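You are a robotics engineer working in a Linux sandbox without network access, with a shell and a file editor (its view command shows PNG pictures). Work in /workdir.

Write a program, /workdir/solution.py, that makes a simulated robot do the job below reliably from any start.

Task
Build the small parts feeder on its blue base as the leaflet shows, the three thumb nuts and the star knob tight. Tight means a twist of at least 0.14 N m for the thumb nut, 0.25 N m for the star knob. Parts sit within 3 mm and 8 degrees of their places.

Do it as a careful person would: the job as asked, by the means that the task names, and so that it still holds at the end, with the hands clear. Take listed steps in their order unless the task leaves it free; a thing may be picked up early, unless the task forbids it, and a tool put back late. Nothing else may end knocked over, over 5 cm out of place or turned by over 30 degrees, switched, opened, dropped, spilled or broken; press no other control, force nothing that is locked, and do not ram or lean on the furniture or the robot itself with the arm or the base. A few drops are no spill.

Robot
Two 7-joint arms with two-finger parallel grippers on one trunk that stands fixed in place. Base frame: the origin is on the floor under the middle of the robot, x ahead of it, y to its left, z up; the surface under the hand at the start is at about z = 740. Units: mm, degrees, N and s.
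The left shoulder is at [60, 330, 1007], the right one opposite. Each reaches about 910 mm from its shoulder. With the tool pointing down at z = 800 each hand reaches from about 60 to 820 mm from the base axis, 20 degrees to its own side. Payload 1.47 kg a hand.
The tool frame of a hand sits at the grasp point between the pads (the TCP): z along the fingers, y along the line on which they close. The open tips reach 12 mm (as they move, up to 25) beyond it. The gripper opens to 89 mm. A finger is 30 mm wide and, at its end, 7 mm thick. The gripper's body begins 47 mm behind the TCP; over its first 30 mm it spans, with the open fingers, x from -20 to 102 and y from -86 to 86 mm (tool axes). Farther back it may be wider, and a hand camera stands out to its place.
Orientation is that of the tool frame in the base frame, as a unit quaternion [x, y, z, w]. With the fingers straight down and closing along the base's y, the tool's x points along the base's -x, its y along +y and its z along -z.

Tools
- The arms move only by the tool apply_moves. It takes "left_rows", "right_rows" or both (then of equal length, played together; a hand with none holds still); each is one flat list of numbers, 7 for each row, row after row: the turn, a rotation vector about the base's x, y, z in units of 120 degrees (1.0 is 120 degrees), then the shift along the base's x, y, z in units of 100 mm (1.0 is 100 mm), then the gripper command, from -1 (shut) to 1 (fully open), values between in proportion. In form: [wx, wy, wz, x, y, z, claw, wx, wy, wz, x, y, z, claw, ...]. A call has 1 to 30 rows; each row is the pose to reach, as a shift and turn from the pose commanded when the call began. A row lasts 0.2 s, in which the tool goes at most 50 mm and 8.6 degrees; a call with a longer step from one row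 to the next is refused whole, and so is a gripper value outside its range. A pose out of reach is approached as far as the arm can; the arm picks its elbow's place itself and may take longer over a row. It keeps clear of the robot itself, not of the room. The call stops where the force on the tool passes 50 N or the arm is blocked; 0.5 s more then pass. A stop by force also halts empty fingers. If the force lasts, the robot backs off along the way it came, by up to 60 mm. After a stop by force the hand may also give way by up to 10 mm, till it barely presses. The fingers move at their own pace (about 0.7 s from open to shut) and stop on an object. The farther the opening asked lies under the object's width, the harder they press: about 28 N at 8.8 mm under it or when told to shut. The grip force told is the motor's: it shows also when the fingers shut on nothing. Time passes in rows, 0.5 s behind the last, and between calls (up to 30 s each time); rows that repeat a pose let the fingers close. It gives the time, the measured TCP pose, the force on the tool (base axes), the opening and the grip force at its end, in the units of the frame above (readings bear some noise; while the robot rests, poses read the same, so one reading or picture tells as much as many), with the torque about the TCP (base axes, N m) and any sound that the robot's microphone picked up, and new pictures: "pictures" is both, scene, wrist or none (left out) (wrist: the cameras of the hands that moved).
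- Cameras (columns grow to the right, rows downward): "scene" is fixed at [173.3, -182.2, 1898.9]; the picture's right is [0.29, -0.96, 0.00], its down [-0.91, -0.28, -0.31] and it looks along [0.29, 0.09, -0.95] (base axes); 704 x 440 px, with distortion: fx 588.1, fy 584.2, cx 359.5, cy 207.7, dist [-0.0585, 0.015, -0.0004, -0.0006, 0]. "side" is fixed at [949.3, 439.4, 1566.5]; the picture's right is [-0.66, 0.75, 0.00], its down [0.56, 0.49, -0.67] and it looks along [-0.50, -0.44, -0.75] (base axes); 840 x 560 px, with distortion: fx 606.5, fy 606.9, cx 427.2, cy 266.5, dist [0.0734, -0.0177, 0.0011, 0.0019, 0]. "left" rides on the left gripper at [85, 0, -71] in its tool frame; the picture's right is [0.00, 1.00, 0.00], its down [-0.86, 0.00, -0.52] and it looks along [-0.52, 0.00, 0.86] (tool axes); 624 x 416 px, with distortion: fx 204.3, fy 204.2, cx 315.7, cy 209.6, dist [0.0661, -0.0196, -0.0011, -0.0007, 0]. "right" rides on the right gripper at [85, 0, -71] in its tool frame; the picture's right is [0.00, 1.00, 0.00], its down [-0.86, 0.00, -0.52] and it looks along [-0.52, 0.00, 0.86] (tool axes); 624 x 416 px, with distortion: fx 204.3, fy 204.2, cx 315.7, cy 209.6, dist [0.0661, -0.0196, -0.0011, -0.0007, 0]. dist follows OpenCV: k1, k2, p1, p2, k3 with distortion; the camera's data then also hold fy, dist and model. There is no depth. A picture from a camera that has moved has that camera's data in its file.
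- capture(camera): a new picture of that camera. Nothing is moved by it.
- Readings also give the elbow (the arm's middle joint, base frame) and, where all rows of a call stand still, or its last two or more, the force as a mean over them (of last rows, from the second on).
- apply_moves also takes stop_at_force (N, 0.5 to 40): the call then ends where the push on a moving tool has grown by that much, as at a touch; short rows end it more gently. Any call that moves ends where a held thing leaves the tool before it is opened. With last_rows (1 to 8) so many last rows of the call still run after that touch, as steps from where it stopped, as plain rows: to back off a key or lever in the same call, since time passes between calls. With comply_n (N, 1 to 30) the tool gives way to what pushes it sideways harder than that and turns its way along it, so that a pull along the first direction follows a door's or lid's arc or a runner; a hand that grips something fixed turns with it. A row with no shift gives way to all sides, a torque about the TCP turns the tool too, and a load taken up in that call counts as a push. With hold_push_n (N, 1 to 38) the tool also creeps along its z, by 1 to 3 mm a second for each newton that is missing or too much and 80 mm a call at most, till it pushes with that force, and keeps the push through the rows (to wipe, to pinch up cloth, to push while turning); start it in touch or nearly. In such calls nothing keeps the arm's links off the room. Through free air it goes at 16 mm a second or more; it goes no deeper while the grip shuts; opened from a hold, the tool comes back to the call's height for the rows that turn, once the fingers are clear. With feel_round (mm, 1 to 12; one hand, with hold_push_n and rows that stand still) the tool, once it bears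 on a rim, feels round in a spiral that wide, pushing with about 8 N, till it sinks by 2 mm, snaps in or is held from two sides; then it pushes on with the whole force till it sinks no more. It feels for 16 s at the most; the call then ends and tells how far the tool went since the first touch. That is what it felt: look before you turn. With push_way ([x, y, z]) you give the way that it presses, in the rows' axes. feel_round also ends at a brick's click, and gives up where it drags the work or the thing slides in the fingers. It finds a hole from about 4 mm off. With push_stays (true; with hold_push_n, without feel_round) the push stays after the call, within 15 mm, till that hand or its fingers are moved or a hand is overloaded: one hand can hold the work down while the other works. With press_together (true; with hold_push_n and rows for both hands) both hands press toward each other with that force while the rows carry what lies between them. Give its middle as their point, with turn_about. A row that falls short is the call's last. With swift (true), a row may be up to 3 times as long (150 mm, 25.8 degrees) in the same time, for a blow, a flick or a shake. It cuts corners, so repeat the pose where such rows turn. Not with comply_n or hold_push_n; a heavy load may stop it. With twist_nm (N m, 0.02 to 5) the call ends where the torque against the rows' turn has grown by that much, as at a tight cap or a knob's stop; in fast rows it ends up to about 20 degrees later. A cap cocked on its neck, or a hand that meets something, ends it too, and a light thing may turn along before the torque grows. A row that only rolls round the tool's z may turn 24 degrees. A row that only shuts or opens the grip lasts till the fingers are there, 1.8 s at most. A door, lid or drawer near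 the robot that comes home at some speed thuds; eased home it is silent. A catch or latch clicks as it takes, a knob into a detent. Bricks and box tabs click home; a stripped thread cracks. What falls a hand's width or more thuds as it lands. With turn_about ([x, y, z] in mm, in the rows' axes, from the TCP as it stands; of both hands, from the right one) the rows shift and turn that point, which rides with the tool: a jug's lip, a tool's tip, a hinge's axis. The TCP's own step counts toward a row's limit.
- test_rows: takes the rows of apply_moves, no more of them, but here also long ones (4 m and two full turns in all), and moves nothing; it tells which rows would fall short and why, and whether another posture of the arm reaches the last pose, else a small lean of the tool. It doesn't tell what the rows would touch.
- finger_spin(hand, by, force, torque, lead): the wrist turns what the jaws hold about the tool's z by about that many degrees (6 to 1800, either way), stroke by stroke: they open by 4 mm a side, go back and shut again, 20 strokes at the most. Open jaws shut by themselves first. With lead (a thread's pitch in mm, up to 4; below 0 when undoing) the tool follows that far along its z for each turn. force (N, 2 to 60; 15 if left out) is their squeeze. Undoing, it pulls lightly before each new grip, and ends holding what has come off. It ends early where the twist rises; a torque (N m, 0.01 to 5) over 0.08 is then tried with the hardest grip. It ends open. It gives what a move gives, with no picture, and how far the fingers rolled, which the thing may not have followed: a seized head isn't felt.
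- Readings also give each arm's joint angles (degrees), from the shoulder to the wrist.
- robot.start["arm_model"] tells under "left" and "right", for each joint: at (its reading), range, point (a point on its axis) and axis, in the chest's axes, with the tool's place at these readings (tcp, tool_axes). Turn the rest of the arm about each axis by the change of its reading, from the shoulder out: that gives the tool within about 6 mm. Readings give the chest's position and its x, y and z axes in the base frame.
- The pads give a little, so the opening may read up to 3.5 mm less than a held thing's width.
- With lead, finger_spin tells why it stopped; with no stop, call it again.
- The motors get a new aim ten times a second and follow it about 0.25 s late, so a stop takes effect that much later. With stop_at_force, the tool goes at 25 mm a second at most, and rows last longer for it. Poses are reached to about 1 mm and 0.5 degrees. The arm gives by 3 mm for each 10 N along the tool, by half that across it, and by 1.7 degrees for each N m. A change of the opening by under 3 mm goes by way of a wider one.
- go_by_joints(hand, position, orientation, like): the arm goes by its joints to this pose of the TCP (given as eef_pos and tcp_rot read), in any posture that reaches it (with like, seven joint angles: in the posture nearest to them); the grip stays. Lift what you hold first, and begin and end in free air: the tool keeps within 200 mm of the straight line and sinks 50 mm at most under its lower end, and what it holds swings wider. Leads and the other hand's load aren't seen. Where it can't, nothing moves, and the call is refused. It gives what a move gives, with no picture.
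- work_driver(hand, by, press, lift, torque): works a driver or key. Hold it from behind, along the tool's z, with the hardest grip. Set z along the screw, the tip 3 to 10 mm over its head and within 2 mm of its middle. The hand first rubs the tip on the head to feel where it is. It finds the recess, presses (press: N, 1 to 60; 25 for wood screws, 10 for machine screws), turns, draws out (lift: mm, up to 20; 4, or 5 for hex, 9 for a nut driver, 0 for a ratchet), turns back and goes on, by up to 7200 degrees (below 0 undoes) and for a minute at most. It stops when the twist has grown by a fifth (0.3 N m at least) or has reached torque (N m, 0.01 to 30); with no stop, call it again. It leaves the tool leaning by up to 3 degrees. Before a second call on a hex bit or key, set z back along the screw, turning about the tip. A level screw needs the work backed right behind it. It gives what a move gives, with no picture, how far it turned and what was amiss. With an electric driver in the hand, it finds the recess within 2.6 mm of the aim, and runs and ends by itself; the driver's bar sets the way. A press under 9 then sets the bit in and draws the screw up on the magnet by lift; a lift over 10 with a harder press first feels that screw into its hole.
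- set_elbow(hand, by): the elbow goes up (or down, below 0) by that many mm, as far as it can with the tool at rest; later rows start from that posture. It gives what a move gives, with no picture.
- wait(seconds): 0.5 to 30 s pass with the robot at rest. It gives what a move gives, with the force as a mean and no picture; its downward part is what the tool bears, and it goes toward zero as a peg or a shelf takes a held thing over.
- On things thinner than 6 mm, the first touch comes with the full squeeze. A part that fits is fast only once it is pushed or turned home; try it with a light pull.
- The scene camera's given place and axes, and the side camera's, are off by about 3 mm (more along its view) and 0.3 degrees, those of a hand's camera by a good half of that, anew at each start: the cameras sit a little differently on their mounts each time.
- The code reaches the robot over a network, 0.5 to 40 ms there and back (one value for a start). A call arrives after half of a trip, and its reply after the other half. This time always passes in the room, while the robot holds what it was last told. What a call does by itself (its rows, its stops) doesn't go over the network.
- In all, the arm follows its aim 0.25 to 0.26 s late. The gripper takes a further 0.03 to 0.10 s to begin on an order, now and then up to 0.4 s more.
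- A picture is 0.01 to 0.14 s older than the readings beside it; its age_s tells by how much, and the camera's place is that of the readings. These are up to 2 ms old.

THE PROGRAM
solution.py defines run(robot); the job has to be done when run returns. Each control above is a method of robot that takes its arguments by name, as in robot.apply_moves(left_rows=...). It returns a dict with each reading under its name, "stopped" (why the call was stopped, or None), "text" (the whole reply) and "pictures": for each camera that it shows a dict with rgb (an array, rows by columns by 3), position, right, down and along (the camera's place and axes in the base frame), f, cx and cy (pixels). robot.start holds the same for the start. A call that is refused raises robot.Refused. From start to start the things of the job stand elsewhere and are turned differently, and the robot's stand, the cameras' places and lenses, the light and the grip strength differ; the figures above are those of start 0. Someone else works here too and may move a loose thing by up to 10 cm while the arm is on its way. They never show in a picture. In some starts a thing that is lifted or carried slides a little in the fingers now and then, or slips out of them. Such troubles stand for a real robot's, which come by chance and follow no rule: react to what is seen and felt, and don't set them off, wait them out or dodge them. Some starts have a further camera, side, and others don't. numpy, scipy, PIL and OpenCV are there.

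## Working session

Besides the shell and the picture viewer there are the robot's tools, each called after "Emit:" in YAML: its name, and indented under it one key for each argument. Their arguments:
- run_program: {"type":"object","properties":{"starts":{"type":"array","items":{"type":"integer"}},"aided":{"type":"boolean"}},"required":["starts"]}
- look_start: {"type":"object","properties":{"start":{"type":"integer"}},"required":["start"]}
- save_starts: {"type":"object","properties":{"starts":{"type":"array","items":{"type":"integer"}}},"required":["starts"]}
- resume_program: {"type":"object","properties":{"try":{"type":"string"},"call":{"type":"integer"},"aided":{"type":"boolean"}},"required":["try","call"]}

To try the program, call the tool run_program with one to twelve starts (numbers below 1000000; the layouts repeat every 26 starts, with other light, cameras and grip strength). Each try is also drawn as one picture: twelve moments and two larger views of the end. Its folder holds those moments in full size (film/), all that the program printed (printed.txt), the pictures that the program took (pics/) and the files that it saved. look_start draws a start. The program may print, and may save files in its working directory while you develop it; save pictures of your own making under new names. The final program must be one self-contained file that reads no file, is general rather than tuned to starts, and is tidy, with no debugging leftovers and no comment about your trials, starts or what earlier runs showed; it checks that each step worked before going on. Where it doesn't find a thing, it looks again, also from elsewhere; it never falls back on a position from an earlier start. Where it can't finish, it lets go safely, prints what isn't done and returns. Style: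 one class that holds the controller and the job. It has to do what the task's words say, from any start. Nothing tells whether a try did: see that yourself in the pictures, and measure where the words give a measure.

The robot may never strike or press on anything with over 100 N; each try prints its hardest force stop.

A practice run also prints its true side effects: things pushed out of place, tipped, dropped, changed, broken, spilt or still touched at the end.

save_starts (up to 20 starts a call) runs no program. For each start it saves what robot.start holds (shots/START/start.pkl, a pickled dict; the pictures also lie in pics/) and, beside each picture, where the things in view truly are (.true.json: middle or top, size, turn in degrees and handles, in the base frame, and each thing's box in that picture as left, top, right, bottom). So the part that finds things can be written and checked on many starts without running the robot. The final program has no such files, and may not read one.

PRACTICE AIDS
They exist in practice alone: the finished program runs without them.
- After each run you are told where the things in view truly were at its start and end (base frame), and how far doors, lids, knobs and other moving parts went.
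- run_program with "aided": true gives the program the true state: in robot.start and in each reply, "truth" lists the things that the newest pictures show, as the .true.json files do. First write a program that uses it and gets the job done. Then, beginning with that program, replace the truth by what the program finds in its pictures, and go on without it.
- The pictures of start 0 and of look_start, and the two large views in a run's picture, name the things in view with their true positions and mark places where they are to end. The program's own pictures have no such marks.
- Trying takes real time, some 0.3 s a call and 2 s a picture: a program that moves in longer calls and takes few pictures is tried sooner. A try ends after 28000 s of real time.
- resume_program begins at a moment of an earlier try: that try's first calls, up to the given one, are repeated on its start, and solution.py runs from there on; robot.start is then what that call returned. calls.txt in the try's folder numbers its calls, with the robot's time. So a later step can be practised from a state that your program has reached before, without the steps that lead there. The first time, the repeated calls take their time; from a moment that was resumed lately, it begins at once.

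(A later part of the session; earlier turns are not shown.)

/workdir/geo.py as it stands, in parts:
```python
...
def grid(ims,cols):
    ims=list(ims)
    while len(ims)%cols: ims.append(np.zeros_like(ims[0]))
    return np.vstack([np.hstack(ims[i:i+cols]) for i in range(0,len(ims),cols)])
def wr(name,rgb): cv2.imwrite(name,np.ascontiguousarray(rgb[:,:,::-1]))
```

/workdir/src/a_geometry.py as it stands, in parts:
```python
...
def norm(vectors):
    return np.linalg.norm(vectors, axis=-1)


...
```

Emit:
run_program:
  starts: [31,34,36,37,40,41,42,43,44,45,49,50]
  aided: true

```text
start 31: the program ran to its end; ended at 67 s after 64 calls; force stops 0; side effects: none; picture: runs/007_start31/film.png
truly, at the start (base frame, mm): feeder base middle [497.0, -111.0, 757.0], turned -90.0 degrees; magnet coil middle [656.0, 113.0, 773.0], turned -94.0 degrees; spring pack middle [278.0, -1.0, 784.0], turned 73.0 degrees; spring pack middle [698.0, -17.0, 784.0], turned -76.0 degrees; spring pack middle [340.0, -406.0, 756.0], turned -73.0 degrees; drive plate middle [382.0, 296.0, 777.0], turned 104.0 degrees; drive cover middle [595.0, 259.0, 784.0], turned 91.0 degrees; small feeder bowl middle [535.0, -520.0, 762.0], turned -79.0 degrees; centre cone middle [450.0, 63.0, 749.0], turned -86.0 degrees; clamp washer middle [342.0, -305.0, 758.0], turned -90.0 degrees; track wiper middle [423.0, -272.0, 765.0], turned -56.0 degrees; air jet middle [290.0, -194.0, 757.0], turned 178.0 degrees; light gate middle [631.0, -212.0, 757.0], turned -36.0 degrees; thumb nut middle [314.0, -392.0, 747.0], turned -98.0 degrees; thumb nut middle [543.0, 14.0, 747.0], turned 4.0 degrees; thumb nut middle [370.0, -39.0, 755.0], turned 62.0 degrees
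truly, at the end (base frame, mm): feeder base middle [497.0, -111.0, 757.0], turned -90.0 degrees; magnet coil middle [656.0, 113.0, 773.0], turned -94.0 degrees; spring pack middle [278.0, -1.0, 784.0], turned 73.0 degrees; spring pack middle [698.0, -17.0, 784.0], turned -76.0 degrees; spring pack middle [340.0, -406.0, 756.0], turned -73.0 degrees; drive plate middle [382.0, 296.0, 777.0], turned 104.0 degrees; drive cover middle [595.0, 259.0, 784.0], turned 91.0 degrees; small feeder bowl middle [535.0, -520.0, 762.0], turned -79.0 degrees; centre cone middle [450.0, 63.0, 749.0], turned -86.0 degrees; clamp washer middle [342.0, -305.0, 758.0], turned -90.0 degrees; track wiper middle [423.0, -272.0, 765.0], turned -56.0 degrees; air jet middle [290.0, -194.0, 757.0], turned 178.0 degrees; light gate middle [631.0, -212.0, 757.0], turned -36.0 degrees; thumb nut middle [314.0, -392.0, 747.0], turned -98.0 degrees; thumb nut middle [543.0, 14.0, 747.0], turned 4.0 degrees; thumb nut middle [370.0, -39.0, 755.0], turned 62.0 degrees
wall 1797879861.0009344 1797879943.411298

start 34: the program ran to its end; ended at 65 s after 64 calls; force stops 0; side effects: none; picture: runs/007_start34/film.png
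truly, at the start (base frame, mm): feeder base middle [489.0, -73.0, 757.0], turned -90.0 degrees; magnet coil middle [452.0, 68.0, 773.0], turned 3.0 degrees; spring pack middle [279.0, -132.0, 784.0], turned 90.0 degrees; spring pack middle [352.0, -121.0, 792.0], turned -70.0 degrees; spring pack middle [686.0, -76.0, 784.0], turned -88.0 degrees; drive plate middle [352.0, 279.0, 777.0], turned 177.0 degrees; drive cover middle [669.0, 246.0, 784.0], turned 88.0 degrees; small feeder bowl middle [501.0, -456.0, 762.0], turned -165.0 degrees; centre cone middle [517.0, 304.0, 749.0], turned 77.0 degrees; clamp washer middle [342.0, -255.0, 758.0], turned -90.0 degrees; track wiper middle [513.0, -178.0, 755.0], turned -99.0 degrees; air jet middle [630.0, -162.0, 757.0], turned -159.0 degrees; light gate middle [617.0, -2.0, 757.0], turned 36.0 degrees; thumb nut middle [340.0, -25.0, 755.0], turned -73.0 degrees; thumb nut middle [635.0, -107.0, 747.0], turned -168.0 degrees; thumb nut middle [515.0, 107.0, 747.0], turned 165.0 degrees
truly, at the end (base frame, mm): feeder base middle [489.0, -73.0, 757.0], turned -90.0 degrees; magnet coil middle [452.0, 68.0, 773.0], turned 3.0 degrees; spring pack middle [279.0, -132.0, 784.0], turned 90.0 degrees; spring pack middle [352.0, -121.0, 792.0], turned -70.0 degrees; spring pack middle [686.0, -76.0, 784.0], turned -88.0 degrees; drive plate middle [352.0, 279.0, 777.0], turned 177.0 degrees; drive cover middle [669.0, 246.0, 784.0], turned 88.0 degrees; small feeder bowl middle [501.0, -456.0, 762.0], turned -165.0 degrees; centre cone middle [517.0, 304.0, 749.0], turned 77.0 degrees; clamp washer middle [342.0, -255.0, 758.0], turned -90.0 degrees; track wiper middle [513.0, -178.0, 755.0], turned -99.0 degrees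; air jet middle [630.0, -162.0, 757.0], turned -159.0 degrees; light gate middle [617.0, -2.0, 757.0], turned 36.0 degrees; thumb nut middle [340.0, -25.0, 755.0], turned -73.0 degrees; thumb nut middle [635.0, -107.0, 747.0], turned -168.0 degrees; thumb nut middle [515.0, 107.0, 747.0], turned 165.0 degrees
wall 1797879890.2353878 1797879967.4507463

start 36: the program ran to its end; ended at 67 s after 64 calls; force stops 0; side effects: none; picture: runs/007_start36/film.png
truly, at the start (base frame, mm): feeder base middle [471.0, -81.0, 757.0], turned -89.0 degrees; magnet coil middle [433.0, 144.0, 773.0], turned 169.0 degrees; spring pack middle [230.0, -130.0, 784.0], turned 132.0 degrees; spring pack middle [431.0, -215.0, 792.0], turned 152.0 degrees; spring pack middle [605.0, -40.0, 784.0], turned 51.0 degrees; drive plate middle [306.0, 209.0, 777.0], turned -170.0 degrees; drive cover middle [527.0, 350.0, 784.0], turned 109.0 degrees; small feeder bowl middle [552.0, -465.0, 762.0], turned 8.0 degrees; centre cone middle [516.0, 88.0, 749.0], turned -15.0 degrees; clamp washer middle [292.0, -255.0, 758.0], turned -90.0 degrees; track wiper middle [249.0, -397.0, 757.0], turned 100.0 degrees; air jet middle [341.0, -230.0, 755.0], turned 61.0 degrees; light gate middle [381.0, -489.0, 757.0], turned 135.0 degrees; thumb nut middle [230.0, -308.0, 748.0], turned -11.0 degrees; thumb nut middle [391.0, 79.0, 747.0], turned -97.0 degrees; thumb nut middle [345.0, -113.0, 747.0], turned 149.0 degrees
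truly, at the end (base frame, mm): feeder base middle [471.0, -81.0, 757.0], turned -89.0 degrees; magnet coil middle [433.0, 144.0, 773.0], turned 169.0 degrees; spring pack middle [230.0, -130.0, 784.0], turned 132.0 degrees; spring pack middle [431.0, -215.0, 792.0], turned 152.0 degrees; spring pack middle [605.0, -40.0, 784.0], turned 51.0 degrees; drive plate middle [306.0, 209.0, 777.0], turned -170.0 degrees; drive cover middle [527.0, 350.0, 784.0], turned 109.0 degrees; small feeder bowl middle [552.0, -465.0, 762.0], turned 8.0 degrees; centre cone middle [516.0, 88.0, 749.0], turned -15.0 degrees; clamp washer middle [292.0, -255.0, 758.0], turned -90.0 degrees; track wiper middle [249.0, -397.0, 757.0], turned 100.0 degrees; air jet middle [341.0, -230.0, 755.0], turned 61.0 degrees; light gate middle [381.0, -489.0, 757.0], turned 135.0 degrees; thumb nut middle [230.0, -308.0, 748.0], turned -11.0 degrees; thumb nut middle [391.0, 79.0, 747.0], turned -97.0 degrees; thumb nut middle [345.0, -113.0, 747.0], turned 149.0 degrees
wall 1797879840.4758494 1797879924.092868

start 37: the program ran to its end; ended at 65 s after 64 calls; force stops 0; side effects: none; picture: runs/007_start37/film.png
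truly, at the start (base frame, mm): feeder base middle [457.0, -80.0, 757.0], turned -90.0 degrees; magnet coil middle [484.0, 95.0, 773.0], turned 144.0 degrees; spring pack middle [417.0, 103.0, 784.0], turned -179.0 degrees; spring pack middle [587.0, -23.0, 784.0], turned 177.0 degrees; spring pack middle [601.0, -95.0, 784.0], turned -4.0 degrees; drive plate middle [328.0, 373.0, 777.0], turned -75.0 degrees; drive cover middle [670.0, 254.0, 784.0], turned -107.0 degrees; small feeder bowl middle [421.0, -463.0, 762.0], turned 14.0 degrees; centre cone middle [328.0, 187.0, 749.0], turned 102.0 degrees; clamp washer middle [292.0, -255.0, 758.0], turned -90.0 degrees; track wiper middle [437.0, -243.0, 765.0], turned 164.0 degrees; air jet middle [255.0, -326.0, 749.0], turned -13.0 degrees; light gate middle [557.0, -245.0, 765.0], turned 124.0 degrees; thumb nut middle [354.0, -217.0, 747.0], turned -15.0 degrees; thumb nut middle [296.0, -187.0, 755.0], turned -21.0 degrees; thumb nut middle [255.0, -153.0, 755.0], turned 136.0 degrees
truly, at the end (base frame, mm): feeder base middle [457.0, -80.0, 757.0], turned -90.0 degrees; magnet coil middle [484.0, 95.0, 773.0], turned 144.0 degrees; spring pack middle [417.0, 103.0, 784.0], turned -179.0 degrees; spring pack middle [587.0, -23.0, 784.0], turned 177.0 degrees; spring pack middle [601.0, -95.0, 784.0], turned -4.0 degrees; drive plate middle [328.0, 373.0, 777.0], turned -75.0 degrees; drive cover middle [670.0, 254.0, 784.0], turned -107.0 degrees; small feeder bowl middle [421.0, -463.0, 762.0], turned 14.0 degrees; centre cone middle [328.0, 187.0, 749.0], turned 102.0 degrees; clamp washer middle [292.0, -255.0, 758.0], turned -90.0 degrees; track wiper middle [437.0, -243.0, 765.0], turned 164.0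 degrees; air jet middle [255.0, -326.0, 749.0], turned -13.0 degrees; light gate middle [557.0, -245.0, 765.0], turned 124.0 degrees; thumb nut middle [354.0, -217.0, 747.0], turned -15.0 degrees; thumb nut middle [296.0, -187.0, 755.0], turned -21.0 degrees; thumb nut middle [255.0, -153.0, 755.0], turned 136.0 degrees
wall 1797879863.8028004 1797879946.7255743

start 40: the program ran to its end; ended at 67 s after 64 calls; force stops 0; side effects: none; picture: runs/007_start40/film.png
truly, at the start (base frame, mm): feeder base middle [457.0, -30.0, 757.0], turned -90.0 degrees; magnet coil middle [596.0, -15.0, 773.0], turned 26.0 degrees; spring pack middle [422.0, 184.0, 784.0], turned -32.0 degrees; spring pack middle [321.0, -145.0, 761.0], turned 106.0 degrees; spring pack middle [451.0, -124.0, 776.0], turned -3.0 degrees; drive plate middle [314.0, 451.0, 777.0], turned 179.0 degrees; drive cover middle [587.0, 315.0, 784.0], turned 51.0 degrees; small feeder bowl middle [543.0, -387.0, 762.0], turned 151.0 degrees; centre cone middle [593.0, 117.0, 749.0], turned 142.0 degrees; clamp washer middle [292.0, -205.0, 758.0], turned -90.0 degrees; track wiper middle [324.0, -318.0, 757.0], turned -53.0 degrees; air jet middle [218.0, -78.0, 749.0], turned -86.0 degrees; light gate middle [594.0, -129.0, 753.0], turned -173.0 degrees; thumb nut middle [312.0, -15.0, 755.0], turned 51.0 degrees; thumb nut middle [328.0, 109.0, 755.0], turned -83.0 degrees; thumb nut middle [227.0, -12.0, 747.0], turned 135.0 degrees
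truly, at the end (base frame, mm): feeder base middle [457.0, -30.0, 757.0], turned -90.0 degrees; magnet coil middle [596.0, -15.0, 773.0], turned 26.0 degrees; spring pack middle [422.0, 184.0, 784.0], turned -32.0 degrees; spring pack middle [321.0, -145.0, 761.0], turned 106.0 degrees; spring pack middle [451.0, -124.0, 776.0], turned -3.0 degrees; drive plate middle [314.0, 451.0, 777.0], turned 179.0 degrees; drive cover middle [587.0, 315.0, 784.0], turned 51.0 degrees; small feeder bowl middle [543.0, -387.0, 762.0], turned 151.0 degrees; centre cone middle [593.0, 117.0, 749.0], turned 142.0 degrees; clamp washer middle [292.0, -205.0, 758.0], turned -90.0 degrees; track wiper middle [324.0, -318.0, 757.0], turned -53.0 degrees; air jet middle [218.0, -78.0, 749.0], turned -86.0 degrees; light gate middle [594.0, -129.0, 753.0], turned -173.0 degrees; thumb nut middle [312.0, -15.0, 755.0], turned 51.0 degrees; thumb nut middle [328.0, 109.0, 755.0], turned -83.0 degrees; thumb nut middle [227.0, -12.0, 747.0], turned 135.0 degrees
wall 1797879839.5371518 1797879928.6388779

start 41: the program ran to its end; ended at 67 s after 64 calls; force stops 0; side effects: none; picture: runs/007_start41/film.png
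truly, at the start (base frame, mm): feeder base middle [456.0, -130.0, 757.0], turned -90.0 degrees; magnet coil middle [587.0, -209.0, 773.0], turned -89.0 degrees; spring pack middle [589.0, -68.0, 784.0], turned 134.0 degrees; spring pack middle [256.0, 74.0, 792.0], turned -65.0 degrees; spring pack middle [374.0, -261.0, 759.0], turned -138.0 degrees; drive plate middle [330.0, 250.0, 777.0], turned 136.0 degrees; drive cover middle [573.0, 222.0, 784.0], turned -79.0 degrees; small feeder bowl middle [448.0, -541.0, 762.0], turned -142.0 degrees; centre cone middle [472.0, 41.0, 749.0], turned -168.0 degrees; clamp washer middle [292.0, -305.0, 758.0], turned -90.0 degrees; track wiper middle [230.0, -217.0, 757.0], turned -57.0 degrees; air jet middle [349.0, -308.0, 753.0], turned -93.0 degrees; light gate middle [431.0, -309.0, 765.0], turned 28.0 degrees; thumb nut middle [371.0, 0.0, 747.0], turned -115.0 degrees; thumb nut middle [541.0, 61.0, 747.0], turned 18.0 degrees; thumb nut middle [330.0, -171.0, 755.0], turned 7.0 degrees
truly, at the end (base frame, mm): feeder base middle [456.0, -130.0, 757.0], turned -90.0 degrees; magnet coil middle [587.0, -209.0, 773.0], turned -89.0 degrees; spring pack middle [589.0, -68.0, 784.0], turned 134.0 degrees; spring pack middle [256.0, 74.0, 792.0], turned -65.0 degrees; spring pack middle [374.0, -261.0, 759.0], turned -138.0 degrees; drive plate middle [330.0, 250.0, 777.0], turned 136.0 degrees; drive cover middle [573.0, 222.0, 784.0], turned -79.0 degrees; small feeder bowl middle [448.0, -541.0, 762.0], turned -142.0 degrees; centre cone middle [472.0, 41.0, 749.0], turned -168.0 degrees; clamp washer middle [292.0, -305.0, 758.0], turned -90.0 degrees; track wiper middle [230.0, -217.0, 757.0], turned -57.0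 degrees; air jet middle [349.0, -308.0, 753.0], turned -93.0 degrees; light gate middle [431.0, -309.0, 765.0], turned 28.0 degrees; thumb nut middle [371.0, 0.0, 747.0], turned -115.0 degrees; thumb nut middle [541.0, 61.0, 747.0], turned 18.0 degrees; thumb nut middle [330.0, -171.0, 755.0], turned 7.0 degrees
wall 1797879863.6310995 1797879947.6780446

start 42: the program ran to its end; ended at 68 s after 64 calls; force stops 0; side effects: none; picture: runs/007_start42/film.png
truly, at the start (base frame, mm): feeder base middle [507.0, -130.0, 757.0], turned -90.0 degrees; magnet coil middle [644.0, -241.0, 773.0], turned -180.0 degrees; spring pack middle [314.0, -131.0, 792.0], turned 4.0 degrees; spring pack middle [657.0, -7.0, 784.0], turned -102.0 degrees; spring pack middle [312.0, -244.0, 792.0], turned -7.0 degrees; drive plate middle [381.0, 212.0, 777.0], turned 129.0 degrees; drive cover middle [616.0, 310.0, 784.0], turned -105.0 degrees; small feeder bowl middle [515.0, -541.0, 762.0], turned -163.0 degrees; centre cone middle [531.0, 28.0, 749.0], turned -71.0 degrees; clamp washer middle [342.0, -305.0, 758.0], turned -90.0 degrees; track wiper middle [688.0, -325.0, 757.0], turned 96.0 degrees; air jet middle [423.0, -253.0, 757.0], turned 132.0 degrees; light gate middle [594.0, -305.0, 765.0], turned 95.0 degrees; thumb nut middle [286.0, -61.0, 750.0], turned -91.0 degrees; thumb nut middle [451.0, -387.0, 747.0], turned -127.0 degrees; thumb nut middle [274.0, 42.0, 748.0], turned -179.0 degrees
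truly, at the end (base frame, mm): feeder base middle [507.0, -130.0, 757.0], turned -90.0 degrees; magnet coil middle [644.0, -241.0, 773.0], turned -180.0 degrees; spring pack middle [314.0, -131.0, 792.0], turned 4.0 degrees; spring pack middle [657.0, -7.0, 784.0], turned -102.0 degrees; spring pack middle [312.0, -244.0, 792.0], turned -7.0 degrees; drive plate middle [381.0, 212.0, 777.0], turned 129.0 degrees; drive cover middle [616.0, 310.0, 784.0], turned -105.0 degrees; small feeder bowl middle [515.0, -541.0, 762.0], turned -163.0 degrees; centre cone middle [531.0, 28.0, 749.0], turned -71.0 degrees; clamp washer middle [342.0, -305.0, 758.0], turned -90.0 degrees; track wiper middle [688.0, -325.0, 757.0], turned 96.0 degrees; air jet middle [423.0, -253.0, 757.0], turned 132.0 degrees; light gate middle [594.0, -305.0, 765.0], turned 95.0 degrees; thumb nut middle [286.0, -61.0, 750.0], turned -91.0 degrees; thumb nut middle [451.0, -387.0, 747.0], turned -127.0 degrees; thumb nut middle [274.0, 42.0, 748.0], turned -179.0 degrees
wall 1797879841.3447552 1797879928.5191643

start 43: the program ran to its end; ended at 65 s after 64 calls; force stops 0; side effects: none; picture: runs/007_start43/film.png
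truly, at the start (base frame, mm): feeder base middle [465.0, -91.0, 757.0], turned -92.0 degrees; magnet coil middle [562.0, 86.0, 773.0], turned -29.0 degrees; spring pack middle [217.0, 7.0, 751.0], turned 19.0 degrees; spring pack middle [226.0, -223.0, 784.0], turned -60.0 degrees; spring pack middle [271.0, 178.0, 784.0], turned -128.0 degrees; drive plate middle [305.0, 331.0, 777.0], turned 110.0 degrees; drive cover middle [569.0, 283.0, 784.0], turned 161.0 degrees; small feeder bowl middle [571.0, -448.0, 762.0], turned 1.0 degrees; centre cone middle [454.0, 77.0, 749.0], turned -78.0 degrees; clamp washer middle [292.0, -255.0, 758.0], turned -90.0 degrees; track wiper middle [356.0, -192.0, 760.0], turned -96.0 degrees; air jet middle [419.0, -254.0, 765.0], turned 52.0 degrees; light gate middle [520.0, -299.0, 753.0], turned 171.0 degrees; thumb nut middle [303.0, -303.0, 750.0], turned -179.0 degrees; thumb nut middle [291.0, -134.0, 755.0], turned 85.0 degrees; thumb nut middle [225.0, 115.0, 747.0], turned 155.0 degrees
truly, at the end (base frame, mm): feeder base middle [465.0, -91.0, 757.0], turned -92.0 degrees; magnet coil middle [562.0, 86.0, 773.0], turned -29.0 degrees; spring pack middle [217.0, 7.0, 751.0], turned 19.0 degrees; spring pack middle [226.0, -223.0, 784.0], turned -60.0 degrees; spring pack middle [271.0, 178.0, 784.0], turned -128.0 degrees; drive plate middle [305.0, 331.0, 777.0], turned 110.0 degrees; drive cover middle [569.0, 283.0, 784.0], turned 161.0 degrees; small feeder bowl middle [571.0, -448.0, 762.0], turned 1.0 degrees; centre cone middle [454.0, 77.0, 749.0], turned -78.0 degrees; clamp washer middle [292.0, -255.0, 758.0], turned -90.0 degrees; track wiper middle [356.0, -192.0, 760.0], turned -96.0 degrees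; air jet middle [419.0, -254.0, 765.0], turned 52.0 degrees; light gate middle [520.0, -299.0, 753.0], turned 171.0 degrees; thumb nut middle [303.0, -303.0, 750.0], turned -179.0 degrees; thumb nut middle [291.0, -134.0, 755.0], turned 85.0 degrees; thumb nut middle [225.0, 115.0, 747.0], turned 155.0 degrees
wall 1797879892.0573652 1797879966.5199506

start 44: the program ran to its end; ended at 67 s after 64 calls; force stops 0; side effects: none; picture: runs/007_start44/film.png
truly, at the start (base frame, mm): feeder base middle [457.0, -80.0, 757.0], turned -90.0 degrees; magnet coil middle [511.0, 49.0, 773.0], turned 180.0 degrees; spring pack middle [367.0, 64.0, 784.0], turned 150.0 degrees; spring pack middle [323.0, -159.0, 792.0], turned 103.0 degrees; spring pack middle [345.0, 190.0, 751.0], turned 116.0 degrees; drive plate middle [351.0, 339.0, 777.0], turned 11.0 degrees; drive cover middle [642.0, 304.0, 784.0], turned -134.0 degrees; small feeder bowl middle [476.0, -460.0, 762.0], turned 44.0 degrees; centre cone middle [438.0, 73.0, 749.0], turned 163.0 degrees; clamp washer middle [292.0, -255.0, 758.0], turned -90.0 degrees; track wiper middle [608.0, -161.0, 757.0], turned 10.0 degrees; air jet middle [463.0, -187.0, 757.0], turned -91.0 degrees; light gate middle [381.0, -253.0, 765.0], turned -90.0 degrees; thumb nut middle [219.0, -114.0, 747.0], turned -177.0 degrees; thumb nut middle [308.0, -100.0, 755.0], turned -124.0 degrees; thumb nut middle [515.0, -254.0, 755.0], turned -13.0 degrees
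truly, at the end (base frame, mm): feeder base middle [457.0, -80.0, 757.0], turned -90.0 degrees; magnet coil middle [511.0, 49.0, 773.0], turned 180.0 degrees; spring pack middle [367.0, 64.0, 784.0], turned 150.0 degrees; spring pack middle [323.0, -159.0, 792.0], turned 103.0 degrees; spring pack middle [345.0, 190.0, 751.0], turned 116.0 degrees; drive plate middle [351.0, 339.0, 777.0], turned 11.0 degrees; drive cover middle [642.0, 304.0, 784.0], turned -134.0 degrees; small feeder bowl middle [476.0, -460.0, 762.0], turned 44.0 degrees; centre cone middle [438.0, 73.0, 749.0], turned 163.0 degrees; clamp washer middle [292.0, -255.0, 758.0], turned -90.0 degrees; track wiper middle [608.0, -161.0, 757.0], turned 10.0 degrees; air jet middle [463.0, -187.0, 757.0], turned -91.0 degrees; light gate middle [381.0, -253.0, 765.0], turned -90.0 degrees; thumb nut middle [219.0, -114.0, 747.0], turned -177.0 degrees; thumb nut middle [308.0, -100.0, 755.0], turned -124.0 degrees; thumb nut middle [515.0, -254.0, 755.0], turned -13.0 degrees
wall 1797879889.79974 1797879968.6814394

start 45: the program ran to its end; ended at 68 s after 64 calls; force stops 0; side effects: none; picture: runs/007_start45/film.png
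truly, at the start (base frame, mm): feeder base middle [665.0, -97.0, 757.0], turned -102.0 degrees; magnet coil middle [806.0, 50.0, 773.0], turned 94.0 degrees; spring pack middle [478.0, 180.0, 784.0], turned -61.0 degrees; spring pack middle [669.0, 108.0, 784.0], turned -96.0 degrees; spring pack middle [633.0, 43.0, 784.0], turned -118.0 degrees; drive plate middle [516.0, 301.0, 777.0], turned -79.0 degrees; drive cover middle [737.0, 334.0, 784.0], turned 67.0 degrees; small feeder bowl middle [597.0, -469.0, 762.0], turned 134.0 degrees; centre cone middle [875.0, 100.0, 749.0], turned 11.0 degrees; clamp washer middle [492.0, -255.0, 758.0], turned -90.0 degrees; track wiper middle [785.0, -269.0, 765.0], turned 160.0 degrees; air jet middle [805.0, -235.0, 757.0], turned -6.0 degrees; light gate middle [629.0, -252.0, 765.0], turned -39.0 degrees; thumb nut middle [492.0, -147.0, 755.0], turned 54.0 degrees; thumb nut middle [491.0, -70.0, 755.0], turned 0.0 degrees; thumb nut middle [577.0, -241.0, 755.0], turned 154.0 degrees
truly, at the end (base frame, mm): feeder base middle [665.0, -97.0, 757.0], turned -102.0 degrees; magnet coil middle [806.0, 50.0, 773.0], turned 94.0 degrees; spring pack middle [478.0, 180.0, 784.0], turned -61.0 degrees; spring pack middle [669.0, 108.0, 784.0], turned -96.0 degrees; spring pack middle [633.0, 43.0, 784.0], turned -118.0 degrees; drive plate middle [516.0, 301.0, 777.0], turned -79.0 degrees; drive cover middle [737.0, 334.0, 784.0], turned 67.0 degrees; small feeder bowl middle [597.0, -469.0, 762.0], turned 134.0 degrees; centre cone middle [875.0, 100.0, 749.0], turned 11.0 degrees; clamp washer middle [492.0, -255.0, 758.0], turned -90.0 degrees; track wiper middle [785.0, -269.0, 765.0], turned 160.0 degrees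; air jet middle [805.0, -235.0, 757.0], turned -6.0 degrees; light gate middle [629.0, -252.0, 765.0], turned -39.0 degrees; thumb nut middle [492.0, -147.0, 755.0], turned 54.0 degrees; thumb nut middle [491.0, -70.0, 755.0], turned 0.0 degrees; thumb nut middle [577.0, -241.0, 755.0], turned 154.0 degrees
wall 1797879863.3941786 1797879946.4225028

start 49: the program ran to its end; ended at 67 s after 64 calls; force stops 0; side effects: none; picture: runs/007_start49/film.png
truly, at the start (base frame, mm): feeder base middle [556.0, 20.0, 757.0], turned -90.0 degrees; magnet coil middle [482.0, 185.0, 773.0], turned 88.0 degrees; spring pack middle [329.0, 8.0, 784.0], turned -81.0 degrees; spring pack middle [428.0, 167.0, 792.0], turned 16.0 degrees; spring pack middle [708.0, -46.0, 784.0], turned 14.0 degrees; drive plate middle [492.0, 334.0, 777.0], turned 71.0 degrees; drive cover middle [700.0, 360.0, 784.0], turned 11.0 degrees; small feeder bowl middle [519.0, -371.0, 762.0], turned 1.0 degrees; centre cone middle [596.0, 190.0, 749.0], turned 63.0 degrees; clamp washer middle [392.0, -155.0, 758.0], turned -90.0 degrees; track wiper middle [471.0, -207.0, 749.0], turned 84.0 degrees; air jet middle [533.0, -88.0, 749.0], turned 135.0 degrees; light gate middle [340.0, -227.0, 753.0], turned -97.0 degrees; thumb nut middle [429.0, 81.0, 755.0], turned -159.0 degrees; thumb nut middle [453.0, -96.0, 747.0], turned 65.0 degrees; thumb nut middle [622.0, -78.0, 748.0], turned 118.0 degrees
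truly, at the end (base frame, mm): feeder base middle [556.0, 20.0, 757.0], turned -90.0 degrees; magnet coil middle [482.0, 185.0, 773.0], turned 88.0 degrees; spring pack middle [329.0, 8.0, 784.0], turned -81.0 degrees; spring pack middle [428.0, 167.0, 792.0], turned 16.0 degrees; spring pack middle [708.0, -46.0, 784.0], turned 14.0 degrees; drive plate middle [492.0, 334.0, 777.0], turned 71.0 degrees; drive cover middle [700.0, 360.0, 784.0], turned 11.0 degrees; small feeder bowl middle [519.0, -371.0, 762.0], turned 1.0 degrees; centre cone middle [596.0, 190.0, 749.0], turned 63.0 degrees; clamp washer middle [392.0, -155.0, 758.0], turned -90.0 degrees; track wiper middle [471.0, -207.0, 749.0], turned 84.0 degrees; air jet middle [533.0, -88.0, 749.0], turned 135.0 degrees; light gate middle [340.0, -227.0, 753.0], turned -97.0 degrees; thumb nut middle [429.0, 81.0, 755.0], turned -159.0 degrees; thumb nut middle [453.0, -96.0, 747.0], turned 65.0 degrees; thumb nut middle [622.0, -78.0, 748.0], turned 118.0 degrees
wall 1797879840.1519775 1797879928.5179372

start 50: the program ran to its end; ended at 66 s after 64 calls; force stops 0; side effects: none; picture: runs/007_start50/film.png
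truly, at the start (base frame, mm): feeder base middle [408.0, -65.0, 757.0], turned 3.0 degrees; magnet coil middle [585.0, -160.0, 773.0], turned 171.0 degrees; spring pack middle [260.0, -102.0, 792.0], turned 129.0 degrees; spring pack middle [380.0, -184.0, 751.0], turned 107.0 degrees; spring pack middle [257.0, -185.0, 792.0], turned 10.0 degrees; drive plate middle [324.0, 237.0, 777.0], turned -7.0 degrees; drive cover middle [643.0, 286.0, 784.0], turned 69.0 degrees; small feeder bowl middle [552.0, -472.0, 762.0], turned 158.0 degrees; centre cone middle [447.0, 109.0, 749.0], turned -87.0 degrees; clamp washer middle [292.0, -255.0, 758.0], turned -90.0 degrees; track wiper middle [499.0, -188.0, 757.0], turned -175.0 degrees; air jet middle [497.0, -252.0, 765.0], turned -68.0 degrees; light gate middle [596.0, -230.0, 757.0], turned -16.0 degrees; thumb nut middle [567.0, -86.0, 747.0], turned 37.0 degrees; thumb nut middle [309.0, -354.0, 747.0], turned -4.0 degrees; thumb nut middle [323.0, -305.0, 750.0], turned 1.0 degrees
truly, at the end (base frame, mm): feeder base middle [408.0, -65.0, 757.0], turned 3.0 degrees; magnet coil middle [585.0, -160.0, 773.0], turned 171.0 degrees; spring pack middle [260.0, -102.0, 792.0], turned 129.0 degrees; spring pack middle [380.0, -184.0, 751.0], turned 107.0 degrees; spring pack middle [257.0, -185.0, 792.0], turned 10.0 degrees; drive plate middle [324.0, 237.0, 777.0], turned -7.0 degrees; drive cover middle [643.0, 286.0, 784.0], turned 69.0 degrees; small feeder bowl middle [552.0, -472.0, 762.0], turned 158.0 degrees; centre cone middle [447.0, 109.0, 749.0], turned -87.0 degrees; clamp washer middle [292.0, -255.0, 758.0], turned -90.0 degrees; track wiper middle [499.0, -188.0, 757.0], turned -175.0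 degrees; air jet middle [497.0, -252.0, 765.0], turned -68.0 degrees; light gate middle [596.0, -230.0, 757.0], turned -16.0 degrees; thumb nut middle [567.0, -86.0, 747.0], turned 37.0 degrees; thumb nut middle [309.0, -354.0, 747.0], turned -4.0 degrees; thumb nut middle [323.0, -305.0, 750.0], turned 1.0 degrees
wall 1797879891.8083248 1797879967.4648364
```

```bash
cd /workdir; grep wall runs/007*/printed.txt; df -h /workdir | tail -1; du -sh runs
```

```text
runs/007_start31/printed.txt:wall 1797879861.0009344 1797879943.411298
runs/007_start34/printed.txt:wall 1797879890.2353878 1797879967.4507463
runs/007_start36/printed.txt:wall 1797879840.4758494 1797879924.092868
runs/007_start37/printed.txt:wall 1797879863.8028004 1797879946.7255743
runs/007_start40/printed.txt:wall 1797879839.5371518 1797879928.6388779
runs/007_start41/printed.txt:wall 1797879863.6310995 1797879947.6780446
runs/007_start42/printed.txt:wall 1797879841.3447552 1797879928.5191643
runs/007_start43/printed.txt:wall 1797879892.0573652 1797879966.5199506
runs/007_start44/printed.txt:wall 1797879889.79974 1797879968.6814394
runs/007_start45/printed.txt:wall 1797879863.3941786 1797879946.4225028
runs/007_start49/printed.txt:wall 1797879840.1519775 1797879928.5179372
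runs/007_start50/printed.txt:wall 1797879891.8083248 1797879967.4648364
/dev/vda        252G  2.2G   79G   3% /
661M	runs
```

```bash
cd /workdir; cat > ds.py <<'E'
import pickle,glob,numpy as np
STARTS=[26,27,28,29,31,34,36,37,40,41,42,43,44,45,49,50]
def load(s): return pickle.load(open(glob.glob(f'runs/00[67]_start{s}/log.pkl')[0],'rb'))
def truth(L):
    out=[]
    for e in L:
        for t in e['truth'] or []:
            if not any(o['name']==t['name'] and np.linalg.norm(np.subtract(o['centre'],t['centre']))<3 for o in out): out.append(t)
    return out
E
python3 - <<'E'
from ds import *
from geo import *
L=load(40)
print([(e['tag'],e['cam']) for e in L]); print(set(t['name'] for t in truth(L)))
ims=[e['pic']['rgb'] for e in L if e['cam'] in('left','right')]
wr('v/a.png',grid([ims[i] for i in (2,3,4,5,10,11,12,13,14)],3))
E
```

```text
[('park', 'scene'), ('park', 'right'), ('park', 'left'), ('park', 'side'), ('survey', 'left'), ('survey', 'left'), ('survey', 'left'), ('survey', 'left'), ('base', 'left'), ('base', 'left'), ('base', 'left'), ('base', 'left'), ('survey', 'right'), ('survey', 'right'), ('survey', 'right'), ('survey', 'right'), ('base', 'right'), ('base', 'right'), ('base', 'right'), ('base', 'right')]
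{'light gate', 'drive plate', 'small feeder bowl', 'centre cone', 'thumb nut', 'clamp washer', 'track wiper', 'air jet', 'magnet coil', 'feeder base', 'spring pack', 'drive cover'}
```

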